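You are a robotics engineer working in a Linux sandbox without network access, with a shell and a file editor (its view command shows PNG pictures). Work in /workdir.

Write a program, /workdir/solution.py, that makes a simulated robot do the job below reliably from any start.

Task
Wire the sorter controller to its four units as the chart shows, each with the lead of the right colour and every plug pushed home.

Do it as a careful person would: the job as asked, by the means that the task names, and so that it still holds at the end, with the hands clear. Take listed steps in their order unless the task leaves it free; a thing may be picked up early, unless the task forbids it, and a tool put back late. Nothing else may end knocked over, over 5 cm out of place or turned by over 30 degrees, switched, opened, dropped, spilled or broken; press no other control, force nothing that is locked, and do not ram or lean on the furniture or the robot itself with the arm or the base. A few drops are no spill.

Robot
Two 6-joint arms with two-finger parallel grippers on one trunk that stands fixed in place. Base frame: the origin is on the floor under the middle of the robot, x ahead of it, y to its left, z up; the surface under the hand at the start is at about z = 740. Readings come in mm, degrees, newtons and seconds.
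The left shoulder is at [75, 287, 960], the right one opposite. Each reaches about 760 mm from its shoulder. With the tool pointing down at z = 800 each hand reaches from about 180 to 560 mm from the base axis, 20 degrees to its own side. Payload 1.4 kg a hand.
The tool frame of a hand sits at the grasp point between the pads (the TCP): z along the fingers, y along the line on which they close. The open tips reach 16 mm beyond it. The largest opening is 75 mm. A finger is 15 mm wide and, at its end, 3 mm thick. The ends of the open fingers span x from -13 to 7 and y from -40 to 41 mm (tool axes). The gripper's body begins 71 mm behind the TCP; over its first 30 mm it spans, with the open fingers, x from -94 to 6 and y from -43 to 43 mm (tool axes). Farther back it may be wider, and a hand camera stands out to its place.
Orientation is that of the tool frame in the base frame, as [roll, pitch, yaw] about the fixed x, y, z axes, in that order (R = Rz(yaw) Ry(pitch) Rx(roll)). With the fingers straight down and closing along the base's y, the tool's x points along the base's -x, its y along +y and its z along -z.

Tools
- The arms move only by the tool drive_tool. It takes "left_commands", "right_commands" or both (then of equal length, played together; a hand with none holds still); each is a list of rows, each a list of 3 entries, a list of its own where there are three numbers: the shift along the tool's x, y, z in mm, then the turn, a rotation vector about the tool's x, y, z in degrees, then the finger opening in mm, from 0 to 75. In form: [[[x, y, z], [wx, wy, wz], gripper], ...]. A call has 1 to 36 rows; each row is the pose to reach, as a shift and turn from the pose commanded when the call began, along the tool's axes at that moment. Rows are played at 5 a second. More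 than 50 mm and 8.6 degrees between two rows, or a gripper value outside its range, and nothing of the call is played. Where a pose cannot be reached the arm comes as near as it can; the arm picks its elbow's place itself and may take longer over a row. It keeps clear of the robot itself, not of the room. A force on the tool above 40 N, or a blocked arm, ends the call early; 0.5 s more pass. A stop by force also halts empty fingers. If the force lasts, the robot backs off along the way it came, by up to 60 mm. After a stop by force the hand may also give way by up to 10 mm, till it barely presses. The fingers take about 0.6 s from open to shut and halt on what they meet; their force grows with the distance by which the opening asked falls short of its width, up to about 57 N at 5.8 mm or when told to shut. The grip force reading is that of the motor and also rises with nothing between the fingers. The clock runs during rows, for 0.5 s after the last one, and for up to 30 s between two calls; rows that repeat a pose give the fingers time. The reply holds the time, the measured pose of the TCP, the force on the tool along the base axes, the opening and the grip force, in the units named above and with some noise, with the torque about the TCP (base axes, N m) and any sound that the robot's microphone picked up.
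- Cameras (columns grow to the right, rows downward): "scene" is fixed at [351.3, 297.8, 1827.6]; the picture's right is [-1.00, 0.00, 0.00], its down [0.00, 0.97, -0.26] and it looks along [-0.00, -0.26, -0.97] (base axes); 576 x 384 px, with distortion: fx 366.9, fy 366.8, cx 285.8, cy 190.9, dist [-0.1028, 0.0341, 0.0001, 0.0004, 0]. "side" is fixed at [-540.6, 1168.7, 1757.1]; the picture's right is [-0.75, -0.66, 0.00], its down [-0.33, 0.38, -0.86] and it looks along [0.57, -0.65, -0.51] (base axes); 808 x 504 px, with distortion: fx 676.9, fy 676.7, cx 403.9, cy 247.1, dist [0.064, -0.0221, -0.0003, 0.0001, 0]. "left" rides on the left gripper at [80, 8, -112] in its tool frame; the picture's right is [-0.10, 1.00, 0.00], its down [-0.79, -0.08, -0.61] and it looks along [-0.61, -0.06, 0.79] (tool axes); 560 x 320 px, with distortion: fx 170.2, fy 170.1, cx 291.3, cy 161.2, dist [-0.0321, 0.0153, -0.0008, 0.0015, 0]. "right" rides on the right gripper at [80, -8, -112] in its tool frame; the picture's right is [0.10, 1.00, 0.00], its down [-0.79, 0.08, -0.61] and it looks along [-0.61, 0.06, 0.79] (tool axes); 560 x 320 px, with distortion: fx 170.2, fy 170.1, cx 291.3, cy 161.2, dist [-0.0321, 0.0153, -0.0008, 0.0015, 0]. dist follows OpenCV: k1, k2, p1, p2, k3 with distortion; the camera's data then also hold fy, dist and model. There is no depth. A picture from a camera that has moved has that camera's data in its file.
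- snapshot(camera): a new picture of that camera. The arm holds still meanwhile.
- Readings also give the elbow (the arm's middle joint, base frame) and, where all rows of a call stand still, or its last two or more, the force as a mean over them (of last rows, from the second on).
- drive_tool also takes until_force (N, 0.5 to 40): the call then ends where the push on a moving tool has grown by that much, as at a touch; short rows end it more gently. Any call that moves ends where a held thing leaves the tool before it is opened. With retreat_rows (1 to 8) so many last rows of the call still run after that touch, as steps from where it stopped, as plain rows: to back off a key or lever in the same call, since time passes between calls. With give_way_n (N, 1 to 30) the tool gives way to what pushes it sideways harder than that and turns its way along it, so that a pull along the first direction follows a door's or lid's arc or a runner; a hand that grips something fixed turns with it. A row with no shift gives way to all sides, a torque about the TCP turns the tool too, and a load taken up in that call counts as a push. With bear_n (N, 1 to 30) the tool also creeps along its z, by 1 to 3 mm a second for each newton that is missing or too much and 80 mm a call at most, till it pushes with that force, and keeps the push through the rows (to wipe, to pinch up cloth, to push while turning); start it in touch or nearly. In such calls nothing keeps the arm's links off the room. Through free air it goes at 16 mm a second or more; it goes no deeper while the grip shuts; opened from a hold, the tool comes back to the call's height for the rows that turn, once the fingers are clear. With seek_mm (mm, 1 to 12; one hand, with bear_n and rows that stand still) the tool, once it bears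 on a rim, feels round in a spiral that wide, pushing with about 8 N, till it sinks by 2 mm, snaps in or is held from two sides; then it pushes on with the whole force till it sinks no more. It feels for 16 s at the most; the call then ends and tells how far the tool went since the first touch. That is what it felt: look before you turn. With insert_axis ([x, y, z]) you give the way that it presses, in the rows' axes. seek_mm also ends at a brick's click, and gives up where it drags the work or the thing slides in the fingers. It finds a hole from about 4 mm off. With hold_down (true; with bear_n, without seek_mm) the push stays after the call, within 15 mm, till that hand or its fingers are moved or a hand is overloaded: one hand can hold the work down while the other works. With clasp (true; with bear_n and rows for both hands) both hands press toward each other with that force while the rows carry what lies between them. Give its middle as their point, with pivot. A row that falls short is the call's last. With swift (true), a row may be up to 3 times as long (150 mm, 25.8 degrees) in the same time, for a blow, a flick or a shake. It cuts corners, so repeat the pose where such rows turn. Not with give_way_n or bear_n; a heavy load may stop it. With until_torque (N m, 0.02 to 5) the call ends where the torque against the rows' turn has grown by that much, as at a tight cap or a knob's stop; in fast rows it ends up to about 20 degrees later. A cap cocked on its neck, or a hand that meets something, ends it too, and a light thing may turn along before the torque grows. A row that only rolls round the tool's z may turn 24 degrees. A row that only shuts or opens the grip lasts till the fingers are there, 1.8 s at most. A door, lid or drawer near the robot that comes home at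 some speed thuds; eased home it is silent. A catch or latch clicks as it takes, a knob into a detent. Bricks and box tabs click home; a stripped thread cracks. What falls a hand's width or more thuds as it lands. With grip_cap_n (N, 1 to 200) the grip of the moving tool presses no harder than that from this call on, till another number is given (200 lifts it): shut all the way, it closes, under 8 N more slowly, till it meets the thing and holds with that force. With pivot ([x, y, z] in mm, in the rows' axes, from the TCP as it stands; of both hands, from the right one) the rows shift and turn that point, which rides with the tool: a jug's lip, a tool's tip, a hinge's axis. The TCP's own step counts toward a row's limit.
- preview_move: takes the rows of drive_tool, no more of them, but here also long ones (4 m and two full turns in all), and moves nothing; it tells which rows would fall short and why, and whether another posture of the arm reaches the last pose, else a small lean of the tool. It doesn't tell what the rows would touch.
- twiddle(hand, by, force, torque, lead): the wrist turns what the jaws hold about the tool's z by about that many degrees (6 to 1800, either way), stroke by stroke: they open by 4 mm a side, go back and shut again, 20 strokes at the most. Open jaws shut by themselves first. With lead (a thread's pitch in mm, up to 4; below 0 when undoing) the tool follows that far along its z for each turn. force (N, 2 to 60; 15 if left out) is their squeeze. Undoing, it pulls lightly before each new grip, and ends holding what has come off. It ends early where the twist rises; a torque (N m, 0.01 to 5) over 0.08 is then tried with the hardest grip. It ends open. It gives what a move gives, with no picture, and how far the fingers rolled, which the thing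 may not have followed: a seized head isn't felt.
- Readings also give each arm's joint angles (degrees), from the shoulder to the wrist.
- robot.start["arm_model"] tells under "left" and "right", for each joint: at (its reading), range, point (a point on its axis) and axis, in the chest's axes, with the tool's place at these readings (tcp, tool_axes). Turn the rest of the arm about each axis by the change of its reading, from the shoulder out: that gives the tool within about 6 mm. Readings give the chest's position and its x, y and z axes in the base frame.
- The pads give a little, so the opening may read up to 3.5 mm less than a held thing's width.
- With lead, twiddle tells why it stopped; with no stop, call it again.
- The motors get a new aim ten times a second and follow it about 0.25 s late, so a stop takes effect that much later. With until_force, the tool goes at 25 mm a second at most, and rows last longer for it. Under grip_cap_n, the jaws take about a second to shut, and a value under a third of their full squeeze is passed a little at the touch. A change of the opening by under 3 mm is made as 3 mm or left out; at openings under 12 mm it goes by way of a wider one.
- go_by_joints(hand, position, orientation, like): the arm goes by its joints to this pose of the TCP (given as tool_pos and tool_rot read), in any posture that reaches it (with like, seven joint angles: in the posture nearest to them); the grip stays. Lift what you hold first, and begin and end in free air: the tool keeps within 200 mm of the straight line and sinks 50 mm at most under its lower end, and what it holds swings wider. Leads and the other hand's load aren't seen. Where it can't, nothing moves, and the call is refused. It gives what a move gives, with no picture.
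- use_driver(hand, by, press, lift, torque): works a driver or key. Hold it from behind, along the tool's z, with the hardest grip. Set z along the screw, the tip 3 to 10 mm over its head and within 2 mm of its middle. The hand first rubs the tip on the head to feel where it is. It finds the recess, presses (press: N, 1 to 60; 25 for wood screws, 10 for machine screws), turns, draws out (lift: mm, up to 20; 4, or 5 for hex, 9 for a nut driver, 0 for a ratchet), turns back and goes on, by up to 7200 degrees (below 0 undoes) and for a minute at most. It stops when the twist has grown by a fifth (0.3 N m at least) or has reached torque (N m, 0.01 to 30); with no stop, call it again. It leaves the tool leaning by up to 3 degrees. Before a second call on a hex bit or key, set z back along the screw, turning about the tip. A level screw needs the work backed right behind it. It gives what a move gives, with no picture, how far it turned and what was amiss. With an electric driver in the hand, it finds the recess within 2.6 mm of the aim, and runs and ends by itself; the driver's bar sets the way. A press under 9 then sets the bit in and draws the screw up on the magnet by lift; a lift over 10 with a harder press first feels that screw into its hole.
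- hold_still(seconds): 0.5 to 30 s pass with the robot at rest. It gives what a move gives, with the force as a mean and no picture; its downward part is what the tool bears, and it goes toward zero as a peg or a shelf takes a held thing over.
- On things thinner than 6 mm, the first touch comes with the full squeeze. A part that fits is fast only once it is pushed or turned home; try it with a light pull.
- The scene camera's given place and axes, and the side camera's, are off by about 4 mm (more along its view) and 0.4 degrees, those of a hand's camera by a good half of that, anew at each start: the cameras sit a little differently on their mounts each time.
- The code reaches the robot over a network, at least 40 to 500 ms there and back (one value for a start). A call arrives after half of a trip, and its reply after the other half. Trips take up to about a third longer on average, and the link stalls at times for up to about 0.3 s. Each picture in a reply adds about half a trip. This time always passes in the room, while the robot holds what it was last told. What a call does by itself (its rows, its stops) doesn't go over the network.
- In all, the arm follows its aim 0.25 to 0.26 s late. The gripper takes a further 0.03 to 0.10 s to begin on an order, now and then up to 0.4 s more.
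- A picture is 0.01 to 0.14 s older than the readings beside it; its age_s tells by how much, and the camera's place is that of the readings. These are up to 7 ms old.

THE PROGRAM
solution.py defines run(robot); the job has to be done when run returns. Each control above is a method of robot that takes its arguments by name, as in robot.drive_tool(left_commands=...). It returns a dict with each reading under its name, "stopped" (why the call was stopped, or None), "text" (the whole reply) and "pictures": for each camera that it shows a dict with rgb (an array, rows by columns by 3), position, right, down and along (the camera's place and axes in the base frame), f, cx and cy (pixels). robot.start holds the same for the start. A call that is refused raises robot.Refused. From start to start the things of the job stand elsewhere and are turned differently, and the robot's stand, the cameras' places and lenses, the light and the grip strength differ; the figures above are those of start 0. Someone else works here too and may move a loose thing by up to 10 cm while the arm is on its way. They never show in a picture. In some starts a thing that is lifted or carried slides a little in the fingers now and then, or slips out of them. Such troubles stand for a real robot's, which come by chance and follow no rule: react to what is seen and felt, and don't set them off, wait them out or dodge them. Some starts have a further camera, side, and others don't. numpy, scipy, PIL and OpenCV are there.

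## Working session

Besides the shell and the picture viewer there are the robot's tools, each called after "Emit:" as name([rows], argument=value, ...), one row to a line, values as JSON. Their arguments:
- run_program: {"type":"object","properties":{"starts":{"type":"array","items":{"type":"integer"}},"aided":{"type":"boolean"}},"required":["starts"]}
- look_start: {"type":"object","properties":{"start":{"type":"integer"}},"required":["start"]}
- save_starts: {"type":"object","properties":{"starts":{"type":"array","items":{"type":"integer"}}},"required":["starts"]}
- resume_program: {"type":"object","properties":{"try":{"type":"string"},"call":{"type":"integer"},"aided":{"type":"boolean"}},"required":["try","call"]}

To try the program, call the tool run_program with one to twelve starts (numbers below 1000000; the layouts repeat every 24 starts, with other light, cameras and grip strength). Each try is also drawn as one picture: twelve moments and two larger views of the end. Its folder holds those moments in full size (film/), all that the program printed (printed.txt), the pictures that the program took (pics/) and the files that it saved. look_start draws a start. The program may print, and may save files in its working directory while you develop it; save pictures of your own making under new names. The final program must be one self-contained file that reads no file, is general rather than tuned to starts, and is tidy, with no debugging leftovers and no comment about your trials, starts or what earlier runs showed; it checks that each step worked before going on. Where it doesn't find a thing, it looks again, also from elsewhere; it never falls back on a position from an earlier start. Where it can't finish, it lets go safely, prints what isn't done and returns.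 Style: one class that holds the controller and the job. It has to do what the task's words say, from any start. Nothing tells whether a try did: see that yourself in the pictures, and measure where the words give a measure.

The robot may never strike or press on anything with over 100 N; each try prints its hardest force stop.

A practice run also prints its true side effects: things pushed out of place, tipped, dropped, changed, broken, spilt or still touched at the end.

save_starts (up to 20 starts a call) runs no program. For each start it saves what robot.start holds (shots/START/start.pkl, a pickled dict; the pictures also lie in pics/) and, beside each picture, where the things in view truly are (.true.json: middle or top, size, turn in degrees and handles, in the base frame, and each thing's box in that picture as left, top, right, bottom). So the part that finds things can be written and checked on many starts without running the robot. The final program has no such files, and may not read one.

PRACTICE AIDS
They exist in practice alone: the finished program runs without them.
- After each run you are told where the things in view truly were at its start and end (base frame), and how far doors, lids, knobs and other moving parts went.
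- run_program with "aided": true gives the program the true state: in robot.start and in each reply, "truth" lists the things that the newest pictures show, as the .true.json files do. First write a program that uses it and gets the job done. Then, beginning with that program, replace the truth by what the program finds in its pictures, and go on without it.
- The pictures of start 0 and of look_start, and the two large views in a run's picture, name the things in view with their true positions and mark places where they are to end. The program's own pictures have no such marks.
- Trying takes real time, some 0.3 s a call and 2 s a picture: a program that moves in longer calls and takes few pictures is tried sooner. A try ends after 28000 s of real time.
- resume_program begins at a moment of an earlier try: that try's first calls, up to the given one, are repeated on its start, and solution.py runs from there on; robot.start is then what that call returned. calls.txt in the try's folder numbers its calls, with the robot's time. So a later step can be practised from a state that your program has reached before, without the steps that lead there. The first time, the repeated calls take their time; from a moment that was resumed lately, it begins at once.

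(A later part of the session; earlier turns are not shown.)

```bash
cd /workdir && ls runs/063_start159 runs/063_start159/film | head -40; cat runs/063_start159/printed.txt; ls runs/063_start159/pics | wc -l; grep -n -i "snap\|pop" runs/063_start159/calls.txt | head -30; head -5 runs/063_start159/calls.txt; tail -40 runs/063_start159/calls.txt | cut -c1-200
```

```text
runs/063_start159:
calls.txt
film
film.png
pics
printed.txt
solution.py

runs/063_start159/film:
00_0s.png
01_22s.png
02_46s.png
03_73s.png
04_101s.png
05_131s.png
06_169s.png
07_215s.png
08_274s.png
09_343s.png
10_431s.png
11_514s.png
All eight plugs are home.
194
1:1 0.2 s snapshot
4:4 6.3 s snapshot
6:6 10.3 s snapshot
9:9 18.3 s snapshot
11:11 22.6 s snapshot
13:13 27.6 s snapshot
16:16 37.7 s snapshot
18:18 40.0 s snapshot
20:20 42.9 s snapshot
22:22 46.1 s snapshot
25:25 49.7 s snapshot
27:27 55.1 s snapshot
33:33 66.8 s snapshot
35:35 69.0 s snapshot
37:37 71.3 s snapshot
40:40 75.4 s snapshot
42:42 78.0 s snapshot
44:44 81.0 s snapshot
46:46 83.0 s snapshot
48:48 84.9 s snapshot
50:50 87.2 s snapshot
52:52 91.6 s snapshot
57:57 101.7 s snapshot
60:60 107.1 s snapshot
62:62 110.0 s snapshot
64:64 113.4 s snapshot
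66:66 116.1 s snapshot
68:68 120.6 s snapshot
70:70 123.7 s snapshot
79:79 144.8 s snapshot
1 0.2 s snapshot
2 3.6 s drive_tool
3 5.9 s drive_tool
4 6.3 s snapshot
5 10.0 s drive_tool
226 442.6 s snapshot
227 445.4 s drive_tool
228 445.8 s snapshot
229 447.9 s drive_tool
230 448.2 s snapshot
231 451.4 s drive_tool
232 453.0 s drive_tool
233 453.4 s snapshot
234 456.0 s drive_tool
235 456.3 s snapshot
236 459.5 s drive_tool
237 459.8 s snapshot
238 462.1 s drive_tool
239 462.5 s snapshot
240 467.6 s drive_tool
241 468.0 s snapshot
242 470.9 s drive_tool
243 471.2 s snapshot
244 473.6 s drive_tool
245 478.5 s drive_tool
246 482.0 s drive_tool
247 483.2 s drive_tool
248 484.9 s drive_tool
249 487.2 s drive_tool
250 488.9 s drive_tool
251 489.2 s snapshot
252 491.3 s drive_tool
253 491.7 s snapshot
254 494.0 s drive_tool
255 494.4 s snapshot
256 497.3 s drive_tool
257 497.6 s snapshot
258 499.8 s drive_tool
259 500.2 s snapshot
260 504.7 s drive_tool
261 507.4 s drive_tool
262 507.7 s snapshot
263 510.1 s drive_tool
264 510.5 s snapshot
265 513.8 s drive_tool
```

```bash
cd /workdir && cat src_026/80_job.py
```

```text
    # ------------------------------------------------------------------ handling plugs

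    def holds_plug(self, hand):
        return 11.0 < self.reading[hand + "_width"] < 17.5

    def let_go(self, hand, opening=28.0):
        """Opens the fingers and draws the hand back and up."""
        self.set_fingers(hand, opening, grip_cap_n=200)
        x = self.tip(hand)[0]
        self.move(hand, self.pose((-4 if x > -120 else 4, 0, 22)) @ self.tool(hand), *self.way_up(hand), step=16)

    def hover(self, hand, pose, opening):
        """Takes the empty hand to a pose in free air; one that was parked gets its bearings there."""
        was_parked = self.arms[hand].parked
        self.travel(hand, pose, opening)
        if was_parked:
            self.look(hand)

    def pick(self, plug, grasp):
        """Takes a plug from the bench; gives its pose in the tool frame, or None."""
        hand, views = grasp.hand, []
        self.hover(hand, self.grasp_path(plug.pose, grasp)[0], grasp.opening)
        for station, step in ((1, 24), (2, 8)):
            self.move(hand, self.grasp_path(plug.pose, grasp)[station], step=step)
            views.append(self.look(hand))
            fits = (self.follow_plug(views[-1], plug) or station == 2) and self.fit_fingers(plug, grasp)
            if not fits or self.ease(hand, self.grasp_pose(plug.pose, grasp)) < -20:
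                return None
            self.arms[hand].opening = grasp.opening
        if not self.grip_alone(plug, grasp, views):
            self.let_go(hand, grasp.opening)
            return None
        view = self.look(hand)
        grip = np.linalg.inv(self.tool(hand)) @ plug.pose
        squared = self.pose(self.apply(grip, (-19, 0, 0)) * (1, 0, 1)) @ np.diag([-1.0, 1, -1, 1])
        pitch = np.degrees(np.arctan2(-grip[2, 0], -grip[0, 0]))
        return self.measure_grip(view, squared @ self.pose(pitch=pitch) @ self.pose((19, 0, 0)), ())

    def grip_alone(self, plug, grasp, views):
        """Shuts the fingers on a plug, in one way after another until they hold it squarely and with nothing else."""
        def width():
            return self.reading[hand + "_width"]

        hand = grasp.hand
        miss = self.come_down(plug.pose, grasp)
        if miss[2] < 5:
            self.close_on(plug.pose, grasp, miss)
        if self.EDGE_GRIP[0][0] < width() < self.EDGE_GRIP[0][1]:
            self.grip_on_edge(plug, grasp, views)
        if width() > self.BARE_GRIP:  # a lead is under the fingers or between them
            self.set_fingers(hand, grasp.opening)
            self.sweep(plug, grasp)
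            self.close_on(plug.pose, grasp, self.come_down(plug.pose, grasp))
        if width() > self.BARE_GRIP:  # it lies alongside; the fingers can shut above it
            self.set_fingers(hand, grasp.opening)
            grasp.lift = 6
            self.close_on(plug.pose, grasp, self.come_down(plug.pose, grasp))
        return self.holds_plug(hand) and width() < self.BARE_GRIP

    def grip_on_edge(self, plug, grasp, views):
        """Shuts rolled fingers on a plug that its lead holds on an edge; the pictures tell which way it is rolled."""
        hand, yaw = grasp.hand, self.angles(plug.pose)[0]
        roll = np.interp(self.reading[hand + "_width"], *self.EDGE_GRIP)
        middle = self.on_plane(views[0], self.pixels(views[0], self.apply(plug.pose, [(-14, 0, 0)])), 10.0)[0][0]
        poses = [self.pose(middle, yaw, 0, way * roll) @ self.pose((14, 0, 0)) for way in (-1, 1)]
        pose = max(poses, key=lambda pose: sum(self.refine(view, pose)[1] for view in views))
        rolled = self.new_grasp(hand=hand, tilt=grasp.tilt, opening=24, roll=np.clip(self.angles(pose)[2], -20, 20))
        tool = self.grasp_pose(pose, rolled)
        room = min(self.clearance(tool, rolled.opening) - 2, self.elbow_room(tool, rolled.opening, plug))
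        log(self.robot.n, "   edge", round(self.angles(pose)[2]), "%.1f %.1f" % (room, self.ease(hand, tool)), *["%.2f" % self.refine(view, p)[1] for p in poses for view in views])  # dbg
        if room > 1 and self.ease(hand, tool) > -5:
            self.set_fingers(hand, rolled.opening)
            self.close_on(pose, rolled, self.come_down(pose, rolled))
            if self.reading[hand + "_width"] < self.BARE_GRIP:
                plug.pose = pose

    def come_down(self, pose, grasp):
        """Goes the last of the way to the grip on a plug; gives by how much the fingertips miss it."""
        self.move(grasp.hand, self.grasp_pose(pose, grasp), step=4.5)
        self.look(grasp.hand)
        miss = self.apply(np.linalg.inv(pose), self.tip(grasp.hand)) - self.GRIP
        log(self.robot.n, "   miss", f1(miss), self.reading[grasp.hand + "_wrist_force"])  # dbg
        return miss - (grasp.ahead, grasp.aside, grasp.lift)

    def sweep(self, plug, grasp):
        """Shoves a lead that lies across a plug back from the grip, if there is room for that."""
        path = [self.grasp_pose(plug.pose, grasp, back, up) for back, up in self.SWEEP]
        room = min(min(self.clearance(pose, grasp.opening), self.elbow_room(pose, grasp.opening, plug))
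                   for pose in path)
        log(self.robot.n, "   sweep %.1f" % room)  # dbg
        if room > 1.5:
            self.move(grasp.hand, *path, step=6)
            grasp.crossed = False

    def close_on(self, pose, grasp, miss):
        """Makes up for a miss and shuts the fingers on a plug, unless they are too high for it."""
        def touches():
            return self.reading[hand + "_wrist_force"][2] > 6

        hand = grasp.hand
        for _ in range(2):
            if abs(miss[0]) > 3.5 or abs(miss[1]) > 4 or (miss[2] > 2.5 and not touches()):
                miss = self.come_down(pose, grasp)
        if touches():
            self.move(hand, self.tool(hand))
        if miss[2] < (3 if grasp.lift else 6.5):
            self.set_fingers(hand, 0.0, grip_cap_n=200)
            log(self.robot.n, "   shut", self.reading[hand + "_width"], self.reading[hand + "_grasp_force"])  # dbg

    def measure_grip(self, view, grip, slips=((0, 2.5), (0, -2.5), (-12, 0), (-6, 0), (6, 0), (12, -1), (18, -2))):
        """Where the held plug sits in the tool frame; it may have slipped from its grip by a pitch and a rise."""
        def fitted(start, spread):
            found = self.fit(view, self.plug_edges, np.linalg.inv(view.on_tool) @ start, np.diag(spread) ** 2,
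                             (2.5, 2, 1.5), np.ones_like(view.free))
            return view.on_tool @ found.pose, found.agree

        def merit(fit):
            slip = np.linalg.inv(grip) @ fit[0]
            odds = 0.03 * abs(self.angles(slip)[1]) + 0.05 * abs(slip[2, 3]) + 0.5 * max(0, slip[2, 3] - 2)
            return np.log(self.cross_edges(view, fit[0]) + 0.025).sum() + fit[1] - odds

        fits = [fitted(grip @ self.pose((0, y, 0)), (0.01, 0.01, 0.01, 0.3, 1.2, 0.5)) for y in (0, -2.2, 2.2)]
        best = max(fits, key=lambda fit: fit[1] + 0.05 * (fit is fits[0]))
        grip = grip @ self.pose((0, (np.linalg.inv(grip) @ best[0])[1, 3], 0))
        fits = [fitted(grip, (0.01, 0.035, 0.01, 1.0, 0.7, 1.2))]
        fits += [fitted(grip @ self.pose((0, 0, rise), 0, pitch), (0.01, 0.06, 0.01, 0.7, 0.7, 1.2))
                 for pitch, rise in slips]
        found, agree = max(fits, key=lambda fit: merit(fit) + 0.25 * (fit is fits[0]))
        D = np.linalg.inv(grip) @ found; log(self.robot.n, "   grip", f1(D[:3, 3]), f1(self.angles(D)), "%.2f" % agree, "tip", f1(self.apply(np.linalg.inv(found), self.FINGERTIP)), "row %.2f" % view.match.agree); self.robot.note("grip", view.pose @ np.linalg.inv(view.on_tool) @ found)  # dbg
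        return found if agree > 0.5 else grip

    def cross_edges(self, view, grip):
        """The contrast at the three edges of a held plug that tell its pitch."""
        contrasts = []
        for x, z, across in ((-0.4, 6.6, (1, 3, 5)), (-27.6, 6.6, (4, 5, 6)), (-27.6, -6.6, (4, 5, 6))):
            edge = self.grid([x], np.sort(np.outer((-1, 1), across), None), [z])
            pixels = self.project(view, self.apply(np.linalg.inv(view.on_tool) @ grip, edge))
            normal = 0.8 * self.unit(pixels[-1] - pixels[0])[::-1] * (-1, 1)
            sides = [self.sample(view.tone, pixels + way * normal, cv2.INTER_CUBIC) for way in (1, -1)]
            contrasts.append(np.linalg.norm(np.mean(sides[0] - sides[1], axis=0)))
        return np.array(contrasts)

    def draw_out(self, hand, grip):
        """The pose, nose down and as far back as can be, in which a held plug is out from under a lead."""
        pose = self.tool(hand) @ grip
        nose, (yaw, pitch, _) = self.apply(pose, (13, 0, 2)), self.angles(pose)
        for back in (45, 35, 25, 15, 0):
            pose = self.pose(nose, yaw) @ self.pose((-back, 0, 0), 0, min(pitch, -16)) @ self.pose((-13, 0, 0))
            tool = pose @ np.linalg.inv(grip)
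            if self.ease(hand, tool) > -5 and self.clearance(tool, 15) > 4:
                return [pose]
        return []

    def carry(self, hand, grip, place, crossed=False):
        """Takes the held plug over the others to a pose; tells whether it got there."""
        for _ in range(3):
            stations = [self.tool(hand) @ grip] + (self.draw_out(hand, grip) if crossed else [])
            x, y, z = stations[-1][:3, 3]
            back = min(x - 12, -55) if x > -100 else x + 6
            height = self.CARRY_HEIGHT if abs(y - place[1, 3]) > 15 else max(place[2, 3], 30) + 5
            stations.append(self.pose((back - x, 0, max(0, 30 - z))) @ stations[-1])
            stations.append(self.pose((0, 0, height - stations[-1][2, 3])) @ stations[-1])
            stations.append(self.pose((min(0, -65 - place[0, 3]), 0, height - place[2, 3])) @ place)
            went_on = self.move(hand, *[station @ np.linalg.inv(grip) for station in (*stations[1:], place)], step=18)
            if went_on or not self.holds_plug(hand) or self.tip(hand)[2] > 20:
                break
        return self.holds_plug(hand) and np.linalg.norm((self.tool(hand) @ grip - place)[:3, 3]) < 60

    def put_down(self, hand, grip, plug, socket, crossed=False):
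        """Lays the held plug on a clear place, to be taken afresh."""
        tilt = np.degrees(np.arctan2(grip[2, 0], -grip[2, 2]))
        low_tilt = np.clip(tilt, 20, 42)
        spot = self.free_spot(plug, socket, hand, low_tilt) @ self.pose(pitch=low_tilt - tilt)
        lowest = np.vstack([self.grid(*zip(*self.body_solid())), self.apply(np.linalg.inv(grip), self.FINGERTIP)])
        spot[2, 3] += 1 - self.apply(spot, lowest)[:, 2].min()
        log(self.robot.n, "put down", f1(spot[:3, 3]), round(tilt))  # dbg
        if self.carry(hand, grip, self.pose((0, 0, 14)) @ spot, crossed):
            self.look(hand)
            self.move(hand, spot @ np.linalg.inv(grip), step=6)
        self.release(hand, grip, plug)

    def release(self, hand, grip, plug):
        """Lets go, and expects the plug on the bench below the hand."""
        plug.pose = self.pose((*(self.tool(hand) @ grip)[:2, 3], 7))
        self.let_go(hand, 30.0)

    def plan_pinch(self, plug, socket):
        """A way to pinch a plug's lead: the hand, its pose and opening and the length up to the plug; or None."""
        view, course, options = plug.view, self.trace(plug), []
        shown = np.convolve(course[:, 3], np.ones(5) / 5, "same")
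        ways = self.grid((0, -20, 20, -35, 35, -50, 50), (25, 5, 40), (0, -12, 12, -24, 24), (28, 21, 16))
        penalties = np.abs(ways - (0, 25, 0, 28)) @ (1, 1, 5, 2)
        patch = self.grid(np.arange(-12, 13, 3.0), np.arange(-20, 21, 2.0), [0])
        for number, (x, y, heading, _) in enumerate(course):
            around = self.apply(self.pose((x, y, 3), heading), patch)
            crowd = self.sample(view.others[plug.colour], self.pixels(view, around)).mean()
            cost = 4 * number + 1500 * crowd + 100 * (1 - shown[number])
            if number > 2 and shown[number] > 0.35 and crowd < 0.06 + 0.04 * self.rescues[socket] and x > -205:
                options += [(cost + penalty, number, *way) for penalty, way in zip(penalties, ways)]
        for _, number, skew, tilt, roll, opening in sorted(options):
            x, y, heading, _ = course[number]
            pose = self.hand_pose((x, y, 0), heading + skew, tilt, roll)
            rooms = (self.clearance(self.pose((0, 0, up)) @ pose, opening) for up in (0, 30, 60))
            if all(room > 3.5 for room in rooms) and self.elbow_room(pose, opening, None) > 3:
                hand, ease = self.best_hand(pose)
                if ease > 0:
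                    log(self.robot.n, "haul", hand, number, f1(course[number]), skew, tilt, roll, opening)  # dbg
                    return SimpleNamespace(hand=hand, pose=pose, yaw=heading, opening=opening, length=46 + 6 * number)
        log(self.robot.n, "no haul", f1(shown))  # dbg
        return None

    def aim_pinch(self, pinch, plug):
        """Moves a pinch along the first line of sight until it meets the lead in a second picture."""
        view, seen = self.look(pinch.hand), self.apply(pinch.pose, self.FINGERTIP) + (0, 0, 2.5)
        sight = plug.view.pose[:3, 3] - seen
        shifts = np.outer(np.arange(-8, 40, 0.5), sight / sight[2])
        shown = self.sample(view.colours[plug.colour], self.pixels(view, seen + shifts))
        shown = np.convolve(shown, np.bartlett(13) / 6, "same")
        x, y, z = shifts[np.argmax(shown - 0.008 * np.abs(shifts[:, 2]))]
        pose = self.pose((x, y, max(0, z - 8))) @ pinch.pose
        log(self.robot.n, "   aim", f1((x, y, z)), "%.2f %.1f" % (shown.max(), self.clearance(pose, pinch.opening)))  # dbg
        if self.clearance(pose, pinch.opening) > 1 and self.ease(pinch.hand, pose) > -5:
            pinch.pose = pose

    def haul(self, plug, socket):
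        """Draws a plug that the fingers cannot get at to a clear place by its lead."""
        pinch = self.plan_pinch(plug, socket)
        if pinch is None:
            return False
        hand, spot = pinch.hand, self.pose((-20, 0, 0)) @ self.free_spot(plug, socket, pinch.hand, 25)
        self.hover(hand, self.pose((0, 0, self.FREE_HEIGHT)) @ pinch.pose, pinch.opening)
        self.move(hand, self.pose((0, 0, 45)) @ pinch.pose, step=16)
        self.aim_pinch(pinch, plug)
        for up, step in ((18, 10), (0, 4)):
            self.move(hand, self.pose((0, 0, up)) @ pinch.pose, step=step)
            self.look(hand)
        for depth in (3, 5, 8):
            self.arms[hand].opening = 13.0
            self.move(hand, self.pose((0, 0, -depth)) @ pinch.pose, step=2)
            self.set_fingers(hand, 0.0, grip_cap_n=20)
            log(self.robot.n, "   pinch", self.reading[hand + "_width"], f1(self.tip(hand)), self.reading[hand + "_wrist_force"])  # dbg
            if self.reading[hand + "_width"] > 2:
                break
        pinched = self.holds_lead(hand, plug.colour)
        if pinched:
            back = min(pinch.length, spot[0, 3] + 145)
< truncated lines 247-248 >
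...w = np.clip(np.degrees(np.arctan2(-aside, back)), min(pinch.yaw, 0) - 10, max(pinch.yaw, 0) + 10)
            end = self.hand_pose((spot[0, 3] - back, spot[1, 3] + aside, 10), yaw, 12)
            self.move(hand, self.pose((-15, 0, 10)) @ pinch.pose, end, step=12)
            plug.pose = spot
        self.let_go(hand, pinch.opening)
        return pinched

    def holds_lead(self, hand, colour):
        """Whether the shut fingers hold a single lead, and no lead of another colour runs out of them."""
        view, tool = self.look(hand), self.tool(hand)
        x, y, z = self.tip(hand)
        ahead = self.pose((x, y, max(z, 0) + 2.5), np.degrees(np.arctan2(-tool[0, 1], tool[1, 1])))
        pixels = self.pixels(view, self.apply(ahead, self.grid((5, 8, 11), np.arange(-3, 3.1, 1.0), [0])))
        shares = {other: self.sample(view.colours[other], pixels).mean() for other in self.CHART}
        log(self.robot.n, "   pinched", {c: round(float(v), 2) for c, v in shares.items()})  # dbg
        return 0.8 < self.reading[hand + "_width"] < 4.8 and max(shares.values()) <= max(shares[colour], 0.15)

    # ------------------------------------------------------------------ plugging in

    def pin_place(self, hand, pin, socket):
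        """Where the pin's end is, from the middle of the socket's mouth."""
        return (np.linalg.inv(self.socket_pose(socket)) @ self.tool(hand) @ pin)[:3, 3]

    def press_pin(self, hand, pin, socket, places, pushes):
        poses = [self.socket_pose(socket, *place) @ np.linalg.inv(pin) for place in places]
        return self.press(hand, poses, pushes, pin[:3, 3])

    def feel_for_socket(self, hand, pin, socket, height, side):
        """Rubs the pin to and fro over the box's face toward a height; tells whether the socket caught it."""
        x, _, z = self.pin_place(hand, pin, socket)
        sweep = side * np.r_[8 * np.sin(np.arange(1, 18) * np.pi / 4), 11, 13, 13]
        heights = np.interp(np.arange(len(sweep)), (1, 14), (z, height))
        self.press_pin(hand, pin, socket, np.c_[np.full(len(sweep), x), sweep, heights], np.full(len(sweep), 2.5))
        log(self.robot.n, "   feel", height, f1((x, _, z)), f1(self.pin_place(hand, pin, socket)))  # dbg
        return abs(self.pin_place(hand, pin, socket)[1]) < 3.8

    def push(self, hand, pin, socket, force):
        """One straight push, or pull, that rises to a force and falls off again; tells whether nothing stopped it."""
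        shares = np.array([0.15, 0.45, 0.75, 1, 1, 0.65, 0.3, 0.1])
        ahead = np.outer(np.minimum(1.4 * np.arange(len(shares)), 4), (np.sign(force), 0, 0))
        went_on = self.press_pin(hand, pin, socket, self.pin_place(hand, pin, socket) + ahead, shares * force)
        log(self.robot.n, "   push", force, 0, f1(self.pin_place(hand, pin, socket)), self.heard)  # dbg
        return went_on

    def push_home(self, hand, pin, socket, forces=(22, 27), entered=False):
        """Pushes a plug in, harder each time, until it snaps; tells whether it has entered its socket."""
        start = self.pin_place(hand, pin, socket)[0]
        self.heard.discard("snap")
        for force in forces:
            if not self.push(hand, pin, socket, force):
                self.push(hand, pin, socket, 16)
            if "snap" in self.heard:
                self.latched.add(socket)
                return True
            if not entered and self.pin_place(hand, pin, socket)[0] < start + 1.8:
                return False
        return True

    def leave_seated(self, hand, pin, socket):
        """Takes the push off a plug, lets go and looks how it sits."""
        self.press(hand, [self.tool(hand)] * 2, (0, 0), pin[:3, 3])
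        self.let_go(hand)
        self.seated[socket] = 0.0 if socket in self.latched else self.seated.get(socket, 3.0)
        self.inspect(self.SOCKETS[socket] + (40 if hand == "left" else -40))

    def insert(self, hand, grip, socket):
        """Brings the held plug into its socket; gives its pin's pose in the tool frame, or None."""
        for _ in range(2):
            if self.arms[hand].adrift:
                self.resync(hand)
            grip[:] = self.measure_grip(self.look(hand), grip)
            pin = grip @ self.pose((self.PIN[self.colour_of(socket)], 0, 0))
            if not self.suits(hand, grip, socket):
                return None
            self.move(hand, self.socket_pose(socket, -7) @ np.linalg.inv(pin), step=7)
            trim = (self.pin_place(hand, pin, socket) - (-7, 0, 0)) * 0.6
            log(self.robot.n, "   trim", f1(trim))  # dbg
            if np.abs(trim).max() > 8:  # a lead holds the hand back
                self.draw_back(hand, grip, socket)
                return None
            self.look(hand)
            self.move(hand, self.socket_pose(socket, *(-trim + (1, 0, 0))) @ np.linalg.inv(pin), step=2.5)
            for number, height in enumerate((0, 2.5, -2.5, 5, -5)):
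                caught = self.feel_for_socket(hand, pin, socket, height, (-1) ** number)
                if caught and self.push_home(hand, pin, socket):
                    return pin
                if not self.holds_plug(hand) or self.arms[hand].adrift:
                    break
            self.draw_back(hand, grip, socket)
        return None

    def draw_back(self, hand, grip, socket):
        """Draws the held plug straight back from its socket."""
        places = (self.socket_pose(socket, self.STAND_OFF[0]), self.socket_pose(socket, *self.STAND_OFF))
        self.move(hand, *[place @ np.linalg.inv(grip) for place in places], step=7)

    def take_seated(self, socket, tilt, onward=()):
        """Grips the plug in a socket; gives the hand and the plug's pose in the tool frame, or None for that."""
        pose = self.socket_pose(socket, -max(0.0, self.seated[socket]))
        grasp = self.new_grasp(hand=self.best_hand(self.seat_pose(socket), *onward)[0], tilt=tilt)
        self.hover(grasp.hand, self.grasp_pose(pose, grasp, 25, 80), grasp.opening)
        self.move(grasp.hand, self.grasp_pose(pose, grasp, 8, 20), step=16)
        self.look(grasp.hand)
        self.close_on(pose, grasp, self.come_down(pose, grasp))
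        if self.holds_plug(grasp.hand):
            return grasp.hand, np.linalg.inv(self.tool(grasp.hand)) @ pose
        self.let_go(grasp.hand, grasp.opening)
        return grasp.hand, None

    def push_again(self, socket):
        """Pushes home a plug that stands out of its socket; a fresh, flatter grip frees it and pushes harder."""
        log(self.robot.n, "== push again", socket, self.reading["t"])  # dbg
        hand, grip = self.take_seated(socket, self.TILT + 10)
        if grip is None:
            self.inspect(self.SOCKETS[socket])
            return
        pin = grip @ self.pose((self.PIN[self.colour_of(socket)], 0, 0))
        self.push_home(hand, pin, socket, (22, 27, 31), entered=True)
        self.leave_seated(hand, pin, socket)

    def unplug(self, socket, onward=()):
        """Takes a plug out again and lays it aside, by way of the given poses of the tool."""
        log(self.robot.n, "== unplug", socket, self.reading["t"])  # dbg
        hand, grip = self.take_seated(socket, self.TILT, onward)
        if grip is not None:
            pin = grip @ self.pose((self.PIN[self.colour_of(socket)], 0, 0))
            for force in (14, 21, 28):
                if not self.push(hand, pin, socket, -force) or self.pin_place(hand, pin, socket)[0] < -4:
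                    break
            self.draw_back(hand, grip, socket)
            plug = SimpleNamespace(colour=self.colour_of(socket), pose=self.tool(hand) @ grip)
            if self.holds_plug(hand) and plug.pose[0, 3] < -20:
                if onward and not self.move(hand, *onward, step=16):
                    self.move(hand, onward[-1], step=16)
                self.put_down(hand, grip, plug, socket, crossed=not onward)
            else:
                self.let_go(hand)
        self.heard.discard("pop")
        self.latched.discard(socket)
        self.inspect(self.SOCKETS[socket])

    # ------------------------------------------------------------------ the job

    def lay_afresh(self, socket):
        """Gets back a plug that is lost or tangled: lifts the other end until the lead hangs free, and lays it out."""
        end, outer = self.other_end(socket), self.CHART[self.colour_of(socket)][1]
        if end not in self.seated or self.layings[outer] >= self.MOST_LAYINGS:
            return False
        self.layings[outer] += 1
        self.failures[socket] = 0
        shift = self.SOCKETS[outer] - self.SOCKETS[end]
        self.unplug(end, [self.hand_pose((x, self.SOCKETS[end] + share * shift, z), 0, tilt)
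                          for x, share, z, tilt in self.HOIST])
        return True

    def rescue(self, socket, plug):
        """Gets at a plug that cannot be taken, by its lead or by unplugging another one; tells whether it helped."""
        self.misses[socket] = 0
        self.rescues[socket] += 1
        if self.rescues[socket] % 5 == 0 and self.lay_afresh(socket):
            return True
        above = min(self.seated, key=lambda other: self.lane_gap(other, plug.pose), default=None)
        if self.rescues[socket] % 2 == 0 and above and self.lane_gap(above, plug.pose) < 45:
            self.waits_for[above] = socket
            self.unplug(above)
            return above not in self.seated and self.rescues[socket] < 5
        return self.haul(plug, socket) and self.rescues[socket] < 3

    def handle(self, socket, plug, plug_in):
        """One try at bringing a plug into its socket, or out of the way; tells whether the job got further."""
        log(self.robot.n, "== connect" if plug_in else "== shift", socket, self.reading["t"])  # dbg
        grasp = self.plan_grasp(plug, socket)
        self.tried_at[socket].append(plug.pose[:2, 3].copy())
        if grasp is None or self.misses[socket] + grasp.crossed >= 3:
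            return self.rescue(socket, plug)
        log(self.robot.n, "pick", vars(grasp), "%.2f" % self.crossed(plug))  # dbg
        hand, grip = grasp.hand, self.pick(plug, grasp)
        if grip is None:
            return False
        if grasp.lift or grasp.ahead or not (plug_in and self.suits(hand, grip, socket)):
            self.put_down(hand, grip, plug, socket, grasp.crossed)
            return not plug_in or grasp.tilt < 30 or grasp.ahead > 0
        arrived = self.carry(hand, grip, self.socket_pose(socket, *self.STAND_OFF), grasp.crossed)
        pin = self.insert(hand, grip, socket) if arrived else None
        if pin is not None:
            self.loose[plug.colour] = [other for other in self.loose[plug.colour] if other is not plug]
            self.leave_seated(hand, pin, socket)
        elif self.holds_plug(hand):
            self.misses[socket] += 1
            plug.pose = self.socket_pose(socket)
            self.put_down(hand, grip, plug, socket, crossed=True)
        else:
            self.release(hand, grip, plug)
        return socket in self.seated

    def fill_next(self):
        """Looks at the plug that is next, and handles the one that is next after that look."""
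        planned = self.next_step()[0]
        socket, plug_in, plug = planned, True, self.locate(planned)
        if plug is not None:
            socket, plug_in = self.next_step()
            plug = plug if socket == planned else self.locate(socket)
        self.shifts[socket] += not plug_in
        if plug is None:
            self.failures[socket] += 3
            self.inspect(self.SOCKETS[socket])
            if self.failures[socket] > 5 and socket not in self.seated:
                self.lay_afresh(socket)
        elif not self.handle(socket, plug, plug_in):
            self.failures[socket] += 1
            self.misses[socket] += 1

    def inspect_row(self):
        self.inspect(*sorted((260, 210, 20, -20, -210, -260), reverse=self.arms["right"].parked))
        self.heard.discard("pop")

    def is_home(self, socket):
        return socket in self.latched and self.seated.get(socket, np.inf) <= self.HOME

    def reseat(self, socket):
        """Pushes once more on a plug that is not home; takes it out if the pushes get it no further."""
        gaps = self.pushed_from[socket]
        gaps.append(self.seated[socket])
        self.pushes[socket] += 1
        if socket not in self.latched and len(gaps) > 2 and gaps[-2] - gaps[-1] < 0.8:
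            gaps.clear()
            self.unplug(socket)
        else:
            self.push_again(socket)

    def find_bench(self):
        """Finds the row of boxes and looks along it at the leads; tells whether it was found."""
        for camera in [camera for camera in ("scene", "side", "scene") if camera in self.robot.start["pictures"]]:
            row, score = self.find_row(camera)
            log(self.robot.n, "row", camera, f1(row[:3, 3]), "%.2f" % score)  # dbg
            if score > 0.8:
                self.row = row
                views = [self.view_from(self.view_pose(-90, y), self.HANDS[y < 0]) for y in (370, 100, -100, -370)]
                if any(view.placed for view in views):
                    return True
            for hand in self.HANDS:
                self.park(hand)
        return False

    def fill_sockets(self):
        """Works until a look along the whole row shows every plug home, or nothing is left to try."""
        inspected = False
        for _ in range(self.MOST_STEPS):
            proud = [socket for socket in self.seated
                     if not self.is_home(socket) and self.pushes[socket] < self.MOST_PUSHES]
            if "pop" in self.heard or not (proud or self.open_sockets() or inspected):
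                self.inspect_row()
                inspected = True
                continue
            if proud:
                self.reseat(proud[0])
            elif self.open_sockets():
                self.fill_next()
            else:
                return
            inspected = False

    def firm_up(self):
        """Pushes once more on the plugs that a lead may have drawn out a little; tells whether there were any."""
        doubtful = [socket for socket, gap in self.seated.items() if gap > self.SNUG]
        for socket in doubtful:
            if socket in self.seated:
                self.push_again(socket)
        return bool(doubtful)

    def wire(self):
        try:
            if self.find_bench():
                self.fill_sockets()
                if self.firm_up():
                    self.fill_sockets()
            for hand in self.HANDS:
                self.park(hand)
        except self.robot.Refused as refusal:
            print("A move was refused:", refusal)
            for hand in self.HANDS:
                self.let_go(hand)
        undone = [socket for socket in self.SOCKETS if not self.is_home(socket)]
        print("Not plugged home: " + ", ".join(undone) if undone else "All eight plugs are home.")
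        log("END", self.reading["t"], undone, self.failures, self.shifts)  # dbg
```

View /workdir/runs/063_start159/film.png

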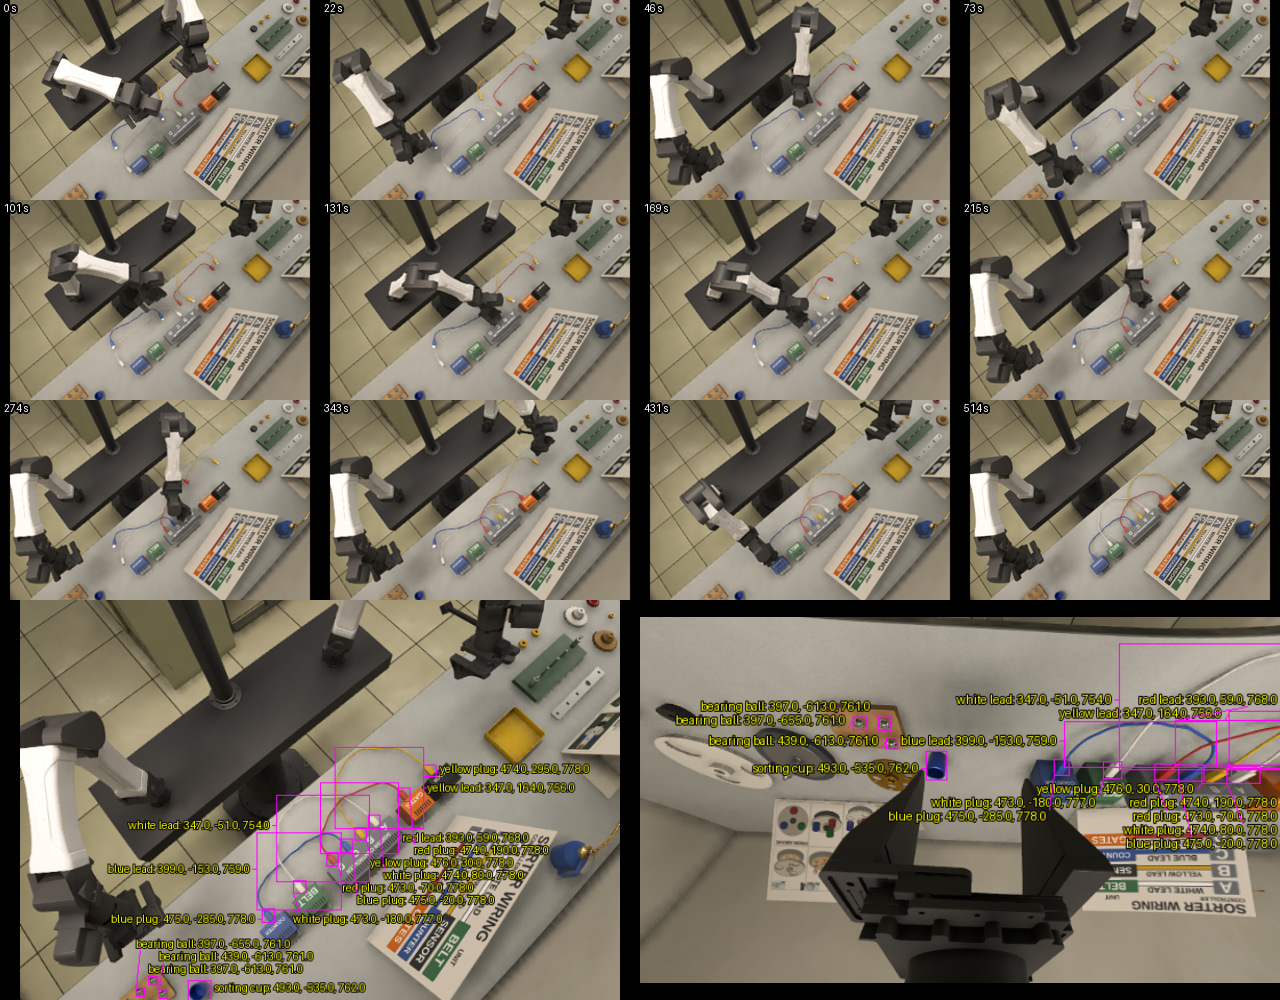

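```bash
cd /workdir && cat src_026/70_find.py; cat showp.py; ls runs/063_start159/pics | tail -50 | tr '\n' ' '; ls *.py
```

```text
    # ------------------------------------------------------------------ searching

    def view_pose(self, x, y):
        """A pose from which the hand's camera has a good view of a place on the bench."""
        return self.hand_pose((np.clip(x - 85, -175, -45), np.clip(y, -430, 430), self.FREE_HEIGHT),
                              0, np.interp(x, (-170, -70), (18, 30)))

    def view_from(self, pose, hand=None):
        """Looks from a pose and notes the plugs that lie in view."""
        hand = hand or self.best_hand(pose)[0]
        self.travel(hand, pose, 75.0)
        view = self.look(hand)
        if view.placed:
            self.note_loose(view)
        log(self.robot.n, "view", hand, f1(self.tip(hand)), "%.2f" % view.match.agree, *["%s%s%.1f(%d,%d,%d,%d)" % (c[0], "*" * (p.view is view), p.score, *p.pose[:2, 3], *self.angles(p.pose)[:2]) for c in self.CHART for p in self.loose[c]])  # dbg
        return view

    def note_loose(self, view):
        """Brings the list of loose plugs up to date; what a far view shows counts for less."""
        for colour, known in self.loose.items():
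            wanted, fresh = len(self.empty_sockets(colour)), []
            for plug in self.find_plugs(view, colour) if wanted else ():
                if self.in_plain_view(view, plug.pose):
                    fresh.append(plug)
                elif all(self.apart(plug, other) > 35 for other in known):
                    plug.score -= 0.2
                    fresh.append(plug)
            for plug in known:
                plug.score -= 0.3 * self.in_plain_view(view, plug.pose)
            plugs = []
            for plug in sorted(fresh + known, key=lambda plug: -plug.score - 0.3 * (plug.view is view)):
                if plug.score > 1.2 and all(self.apart(plug, other) > (24 if plug.view is other.view else 110)
                                            for other in plugs):
                    plugs.append(plug)
            self.loose[colour] = plugs[:wanted]

    def in_plain_view(self, view, pose):
        """Whether a plug in that pose would show whole, near and away from the picture's rim."""
        ends = self.apply(pose, [(5, 0, 5), (-14, 0, 5), (-45, 0, 5)])
        seen = self.apply(np.linalg.inv(view.pose), ends[1])
        return bool(np.linalg.norm(seen) < 350 and self.unit(seen)[2] > 0.68
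                    and self.sample(view.free, self.pixels(view, ends)).min() > 0.9)

    def locate(self, socket):
        """The plug for a socket, just seen from near by; it is searched for if it is not where it was."""
        plug = self.plug_for(socket)
        expected = plug.pose[:2, 3] if plug else (-40, np.clip(1.6 * self.SOCKETS[socket], -400, 400))
        places, visited = sorted(self.SEARCH, key=lambda place: np.hypot(*np.subtract(place, expected)))[:10], []
        while places and len(visited) < 16:
            if plug is not None and not self.among(plug.pose[:2, 3], visited):
                aside = (0, 45, -45)[self.failures[socket] % 3]
                places = [plug.pose[:2, 3] + (0, aside), plug.pose[:2, 3] + (85, 0)] + places
            visited.append(places.pop(0))
            pose, grasp = self.view_pose(*visited[-1]), plug and self.plan_grasp(plug, socket)
            view = self.view_from(pose, grasp.hand if grasp and self.ease(grasp.hand, pose) > 0 else None)
            plug = self.plug_for(socket)
            if plug is not None and plug.view is view and self.among(plug.pose[:2, 3], visited):
                return plug
        return None

    @staticmethod
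    def among(place, places):
        return any(np.hypot(*np.subtract(place, other)) < 60 for other in places)

    def follow_plug(self, view, plug):
        """Updates a plug's pose from a close picture; tells whether it still seems to lie there.

        A picture from close behind tells the heading and the side well, but not the distance.
        """
        seen = [other for other in self.find_plugs(view, plug.colour, plug.pose[:2, 3], 45) if other.score > 1.4]
        fits = [self.refine(view, other.pose) for other in [plug] + seen[:1]]
        pose, agree = max(fits, key=lambda fit: fit[1] + 0.06 * (fit is fits[0]))
        log(self.robot.n, "   follow", "%.2f" % view.match.agree, *[f1(p[:3, 3]) + f1(self.angles(p)) + "%.2f" % a for p, a in fits], *["%.2f" % o.score for o in seen])  # dbg
        if agree < 0.67:
            tilted, better = max((self.refine(view, pose) for pose in self.attitudes(plug)),
                                 key=lambda fit: fit[1] + self.refine(plug.view, fit[0])[1])
            if better > max(0.7, agree + 0.15) and abs(self.angles(np.linalg.inv(plug.pose) @ tilted)[0]) > 12:
                log(self.robot.n, "   tilted", f1(tilted[:3, 3]), f1(self.angles(tilted)), "%.2f" % better)  # dbg
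                plug.pose = tilted
                return True
        if agree > 0.68 or (seen and self.apart(seen[0], plug) > 6):
            pose = pose if agree > 0.68 else seen[0].pose
            step = np.linalg.inv(plug.pose) @ pose
            (along, aside, _), turn = self.apply(step, (-14, 0, 0)) + (14, 0, 0), self.angles(step)[0]
            lies_still = abs(along) < 15 and abs(aside) < 6 and abs(turn) < 12
            plug.pose = plug.pose @ self.pose((-14, aside, 0), turn) @ self.pose((14, 0, 0)) if lies_still else pose
        return bool(seen) or agree > (0.3 if plug.colour == "white" else 0.5)

    def inspect(self, *places):
        """Looks down on the sockets round these places along the row and notes how far their plugs stand out."""
        views, seats = [], defaultdict(list)
        for y in places:
            pose = self.hand_pose((-50, y, self.FREE_HEIGHT), 0, 22)
            hand = self.best_hand(pose)[0]
            self.travel(hand, pose, 75.0)
            view = self.look(hand)
            if view.placed:
                views.append(view)
                for socket in [socket for socket, place in self.SOCKETS.items() if abs(place - y) < 100]:
                    seats[socket].append(self.measure_seat(view, socket))
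                    if socket in self.seated or seats[socket][-1][1] > 0.45: log(self.robot.n, "   seat", socket, "%.1f %.2f %.2f row %.2f" % (*seats[socket][-1], view.match.agree))  # dbg
        for socket in seats:
            self.note_seat(socket, *np.transpose(seats[socket]))
        for view in views:
            self.note_loose(view)

    def note_seat(self, socket, gaps, agrees, shares):
        """Brings the state of a socket up to date from one or more measures of it."""
        trusted = agrees > (0.55 if socket in self.seated else 0.68)
        if shares.max() < 0.3 and agrees.max() < (0.68 if shares.max() < -0.5 else 0.42):
            self.seated.pop(socket, None)
        elif trusted.any():
            self.seated[socket] = gaps[trusted].mean()
        if self.seated.get(socket, np.inf) > (self.HOME if "pop" in self.heard else 5.5):
            self.latched.discard(socket)

    def measure_seat(self, view, socket):
        """How far a socket's plug stands out, how well its edges agree, and from -1 to 1 whether its colour shows."""
        prior = np.diag([0.005, 0.015, 0.03, 2, 0.5, 0.3]) ** 2
        guesses = [np.linalg.inv(view.pose) @ self.socket_pose(socket, -gap) for gap in (0, 3, 6, 9)]
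        fits = [self.fit(view, self.plug_edges, guess, prior, (2, 1.5)) for guess in guesses]
        found = max(fits, key=lambda fit: fit.agree + 0.03 * (fit is fits[0]))
        top = self.project(view, self.apply(found.pose, self.grid((-22, -14, -6), (-4, 0, 4), [7])))
        signs = self.evidence(view, self.colour_of(socket), (0, 0))[..., 0]
        return -(view.pose @ found.pose)[0, 3], found.agree, self.sample(signs, top).mean()

    def trace(self, plug):
        """The course of a plug's lead in the picture that showed it: x, y, heading and how well it shows."""
        view, step = plug.view, 6.0
        signs = np.where((view.unblocked > 0) & (view.boxes == 0), view.colours[plug.colour], 0.25)
        signs = cv2.GaussianBlur(np.float32(signs), (0, 0), 0.7)
        starts = self.grid(np.arange(-6, 7, 2.0), np.radians(np.arange(-20, 21, 10.0)))
        places = self.apply(plug.pose, [(-40, aside, 0) for aside in starts[:, 0]])[:, :2]
        paths = np.c_[places, np.radians(self.angles(plug.pose)[0]) + starts[:, 1], np.zeros(len(starts))][:, None]
        scores, bends = np.zeros(len(paths)), np.radians([-18, -9, -3, 3, 9, 18])
        for number in range(26):
            paths, scores = np.repeat(paths, len(bends), 0), (scores[:, None] - 2 * bends ** 2).ravel()
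            heading = paths[:, -1, 2] + np.resize(bends, len(paths))
            places = paths[:, -1, :2] - step * np.c_[np.cos(heading), np.sin(heading)]
            shown = self.sample(signs, self.pixels(view, np.c_[places, np.full(len(places), max(2.5, 6.0 - number))]))
            paths = np.concatenate([paths, np.c_[places, heading, shown][:, None]], axis=1)
            order = np.argsort(-(scores + shown))
            distinct = np.unique(np.round(paths[order, -1, :3] / (1.5, 1.5, 0.15)), axis=0, return_index=True)[1]
            kept = order[np.sort(distinct)[:80]]
            paths, scores = paths[kept], (scores + shown)[kept]
        course = paths[0, 1:]
        course[:, 2] = np.degrees(np.convolve(np.pad(course[:, 2], 1, "edge"), np.ones(3) / 3, "valid"))
        return course

"""showp.py RUNDIR lo hi [step] : crops of the pictures in a run's pics folder"""
import sys,glob,cv2,numpy as np,os
from montage import mont
d=glob.glob('/workdir/runs/'+sys.argv[1]+'*')[0]
fs=sorted(glob.glob(d+'/pics/*.png'))
sel=[f for f in fs if int(sys.argv[2])<=int(os.path.basename(f).split('_')[0])<=int(sys.argv[3])][::int(sys.argv[4]) if len(sys.argv)>4 else 1]
ims=[]
for f in sel:
    im=cv2.imread(f)[::-1,::-1][70:240,170:390]
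    im=cv2.resize(np.uint8(255*(im/255.)**.8),None,fx=1.7,fy=1.7,interpolation=cv2.INTER_CUBIC); cv2.putText(im,os.path.basename(f)[:5],(3,16),0,.6,(255,0,255),2); ims.append(im)
print(len(ims))
cv2.imwrite('/workdir/v/a.png',mont(ims,5))
227_left.json 227_left.png 237_left.json 237_left.png 240_right.json 240_right.png 243_right.json 243_right.png 245_right.json 245_right.png 247_right.json 247_right.png 250_right.json 250_right.png 252_right.json 252_right.png 254_right.json 254_right.png 265_right.json 265_right.png 267_right.json 267_right.png 269_right.json 269_right.png 272_right.json 272_right.png 275_right.json 275_right.png 277_right.json 277_right.png 279_right.json 279_right.png 281_right.json 281_right.png 283_right.json 283_right.png 292_right.json 292_right.png 294_right.json 294_right.png 296_right.json 296_right.png 298_right.json 298_right.png 300_right.json 300_right.png 304_left.json 304_left.png 306_left.json 306_left.png base.py
cal0.py
cal_arm.py
cal_box.py
cal_plug.py
dev.py
ed.py
geo.py
kin.py
lay.py
mk.py
mkres.py
montage.py
show.py
show2.py
showp.py
sm.py
solution.py
t_agree.py
t_att.py
t_bad.py
t_before.py
t_bias.py
t_book.py
t_case.py
t_cmd.py
t_col.py
t_cr.py
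t_d.py
t_depth.py
t_depth2.py
t_edge.py
t_find.py
t_flip.py
t_fol.py
t_fol2.py
t_fol3.py
t_fric.py
t_gap.py
t_give.py
t_grip.py
t_grip2.py
t_gx.py
t_h.py
t_haul.py
t_haul2.py
t_home.py
t_hull.py
t_hull2.py
t_inhand.py
t_jump.py
t_jump2.py
t_lane.py
t_look.py
t_lying.py
t_miss.py
t_nose.py
t_off.py
t_plan.py
t_plug.py
t_port.py
t_push.py
t_reach.py
t_roll.py
t_rolled.py
t_row.py
t_same.py
t_scale.py
t_scan.py
t_seat.py
t_seat2.py
t_seat3.py
t_seat4.py
t_seat5.py
t_share.py
t_side.py
t_slip.py
t_stiff.py
t_stop.py
t_stops.py
t_strip.py
t_taut.py
t_thr.py
t_thr2.py
t_tidy.py
t_tip.py
t_tr.py
t_truth.py
t_w.py
t_wrong.py
t_wrong0.py
t_x.py
views.py
```

```bash
cd /workdir && sed -n 555,700p v/final_026.py
```

```text
    def hand_view(self, hand):
        """A hand camera's picture with its place on the tool and the gripper masked out."""
        view = self.take(hand)
        view.on_tool = np.linalg.inv(self.read_pose(hand)) @ view.pose
        view.pose = self.tool(hand) @ view.on_tool
        to_camera = np.linalg.inv(view.on_tool)
        half = self.reading[hand + "_width"] / 2
        parts = [(self.FINGER + (0, half, 0)) * (1, side, 1) for side in (1, -1)]
        parts.append(self.grid((-90, 10), (-50, 50), (-130, -100, -58)))
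        for part in parts:
            self.paint(view.free, self.project(view, self.apply(to_camera, part)), 0.0)
        view.unblocked = view.free.copy()
        view.free = cv2.erode(view.free, np.ones((7, 7)), borderValue=0.0)
        return view

    def bench_mask(self, view):
        bench = np.zeros(view.free.shape, np.uint8)
        for y in range(-600, 600, 50):
            self.paint_solid(view, bench, (np.array([-200, y, 0]), np.array([90, y + 50, 0])), 1)
        for solid in self.row_solids():
            self.paint_solid(view, bench, solid, 0)
        return (bench > 0) & (view.free > 0)

    def look(self, hand):
        """A hand picture, matched to the row; the match also corrects the arm's readings."""
        arm, view = self.arms[hand], self.hand_view(hand)
        self.sort_colours(view, self.bench_mask(view))
        tcp = self.tool(hand)[:3, 3]
        kept = np.exp(-np.linalg.norm(tcp - arm.last_seen) / 100 - 0.05)
        fading = np.r_[np.ones(11), np.full(6, kept)]
        fresh = np.r_[np.zeros(11), np.radians([0.35] * 3), [1.0] * 3] ** 2 * (1 - kept ** 2)
        arm.error, arm.last_seen = arm.error * fading, tcp
        arm.doubt = arm.doubt * np.outer(fading, fading) + np.diag(fresh)
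        terms = self.error_terms(hand, self.read_joints(hand))
        prior = terms @ arm.doubt @ terms.T
        guess = self.tool(hand) @ view.on_tool
        found = self.fit(view, self.row_edges, np.linalg.inv(guess), prior, (6, 4, 3, 2, 1.5))
        if found.agree < 0.76 and found.count > 60:
            found = self.search_row(view, guess, tcp, prior, found)
        view.placed = found.agree > 0.56 and found.count > 40
        if view.placed:
            gain = arm.doubt @ terms.T @ np.linalg.inv(prior)
            left = np.linalg.inv(np.linalg.inv(prior) + found.gained)
            arm.doubt = arm.doubt - gain @ (prior - left) @ gain.T
            for _ in range(3):
                gap = np.linalg.inv(self.tool(hand) @ view.on_tool @ found.pose)
                arm.error = arm.error + gain @ np.r_[Rotation.from_matrix(gap[:3, :3]).as_rotvec(), gap[:3, 3]]
        view.pose = self.tool(hand) @ view.on_tool
        self.mark_white(view)
        self.mark_crossings(view)
        return view

    def search_row(self, view, guess, tcp, prior, best):
        """Looks for a better match of the row by trying turns of the hand about its wrist."""
        wrist = (guess[:3, 3] + tcp) / 2 + (0, 0, 60)
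        turns = self.grid(*[np.arange(-8, 8.1, 1.0)] * 3)
        turns = Rotation.from_rotvec(turns, degrees=True).as_matrix()
        candidates = np.tile(guess, (len(turns), 1, 1))
        candidates[:, :3] = turns @ (self.pose(-wrist) @ guess)[:3]
        candidates[:, :3, 3] += wrist
        swing = np.c_[np.eye(3), np.cross(wrist, np.eye(3))].T
        loose = prior + swing @ swing.T * 0.03 ** 2 + np.diag([0, 0, 0, 5, 5, 5]) ** 2
        for index in np.argsort(-self.row_scores(view, candidates))[:24:2]:
            found = self.fit(view, self.row_edges, np.linalg.inv(candidates[index]), loose, (8, 6, 4, 3, 2, 1.5))
            if found.agree > max(0.66, best.agree + 0.04):
                best = found
            if best.agree > 0.86:
                break
        return best

    # ------------------------------------------------------------------ finding plugs

    def mark_white(self, view):
        """Adds the map of white: what is pale and brighter than the bench around it."""
        view.boxes = np.zeros(view.free.shape, np.uint8)
        for number, solid in enumerate(self.row_solids(), 1):
            self.paint_solid(view, view.boxes, solid, number)
        view.boxes = cv2.dilate(view.boxes, np.ones((3, 3)))
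        plain = view.free * (view.boxes == 0) * (view.pale > 0.5) * (view.brightness > 0.5)
        corner, cell, size = np.array([-330.0, -690.0]), 3.0, (150, 460)
        cells = corner + cell * self.grid(*map(np.arange, size))
        cells = self.pixels(view, np.c_[cells, np.full(len(cells), 7.0)]).reshape(*size, 2)
        shade, known = self.sample(view.brightness, cells), self.sample(np.float32(plain), cells) > 0.99
        spread = [cv2.GaussianBlur(np.float32(layer), (0, 0), 8) + 1e-4 for layer in (shade * known, known)]
        shade = np.uint8(np.clip(np.where(known, shade, spread[0] / spread[1]) * 130, 0, 255))
        shade = np.float32(cv2.medianBlur(shade, 21)) / 130
        rows, columns = np.indices(view.free.shape)
        places, view.depth = self.on_plane(view, np.stack([columns, rows], -1), 7.0)
        view.places, view.depth = places.reshape(*rows.shape, 3), view.depth.reshape(rows.shape)
        ground = self.sample(shade, np.clip((view.places[..., :2] - corner) / cell, 0, np.subtract(size, 1))[..., ::-1])
        view.colours["white"] = np.float32(view.pale * np.clip((view.brightness / ground - 1.05) / 0.1, 0, 1))

    def mark_crossings(self, view):
        """Adds for each colour the map of the other leads, and lets it run on beneath them."""
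        seen, view.others = {colour: view.colours[colour] for colour in self.CHART}, {}
        for colour, match in seen.items():
            others = np.max([seen[other] for other in seen if other != colour], axis=0) * (view.boxes == 0)
            view.others[colour] = cv2.dilate(others, np.ones((3, 3))) * (1 - match)
            closed = cv2.morphologyEx(match, cv2.MORPH_CLOSE, cv2.getStructuringElement(cv2.MORPH_ELLIPSE, (13, 13)))
            view.colours[colour] = np.maximum(match, np.minimum(closed, view.others[colour]))

    def evidence(self, view, colour, place):
        """Two layers: 1 on a plug's colour, -1 off it and 0 where there is no telling; and what may hide it."""
        match = view.colours[colour]
        signs = (2 * match - 1) * view.unblocked
        same = [number for number, box in enumerate(self.BOXES, 1) if box[4] == colour]
        signs[np.isin(view.boxes, same)] = 0
        if place[0] > 0:
            signs[(view.boxes > 0) & (match < 0.5)] = 0
        return np.float32(np.dstack([signs, view.others[colour] * (1 - match) * view.unblocked]))

    def plug_template(self, view, colour, pose):
        """Weights for the evidence around a plug in that pose, and their upper left pixel."""
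        def outline(points):
            return self.pixels(view, self.apply(pose, points))

        def taper(*rings):
            return outline([(x, r * np.cos(a), r * np.sin(a)) for x, r in rings for a in np.arange(8) * np.pi / 4])

        low, high = self.body_solid()
        body = self.grid(*zip(low, high))
        around = outline(self.grid(*zip(low - (12, 4, 3), high + (7, 4, 3))))
        if around.min() < -999:
            return None, None
        corner = np.floor(around.min(0)) - 2
        layers = np.zeros(np.int32(around.max(0) - corner + 4)[::-1], np.uint8)
        parts = [(around, 1), (taper((-28, 4.5), (-48, 5.5)), 0), (taper((-28, 4.2), (-42, 2.8)), 2)]
        if colour == "white":
            parts += [(outline(body), 0), (outline(body[body[:, 2] > 0]), 2)]
        else:
            parts += [(outline(body), 2)]
        for pixels, layer in parts:
            self.paint(layers, pixels - corner, layer)
        inside, outside = layers == 2, layers == 1
        return np.float32(inside / max(1, inside.sum()) - outside / max(1, outside.sum())), corner

    def match_plug(self, view, signs, colour, middle, yaw, pitch):
        """Score and pose of the best place near the middle for a plug with these angles."""
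        lean = np.radians(pitch)
        height = 14 * abs(np.sin(lean)) + 7 * np.cos(lean)
        centre = self.on_plane(view, self.pixels(view, middle[None]), height)[0][0]
        pose = self.pose(centre, yaw, pitch) @ self.pose((14, 0, 0))
        template, corner = self.plug_template(view, colour, pose)
        if template is None or template.size > 90000:
            return -2.0, pose
        play = int(2 + 8 * view.focus[0] / np.linalg.norm(centre - view.pose[:3, 3]))
```

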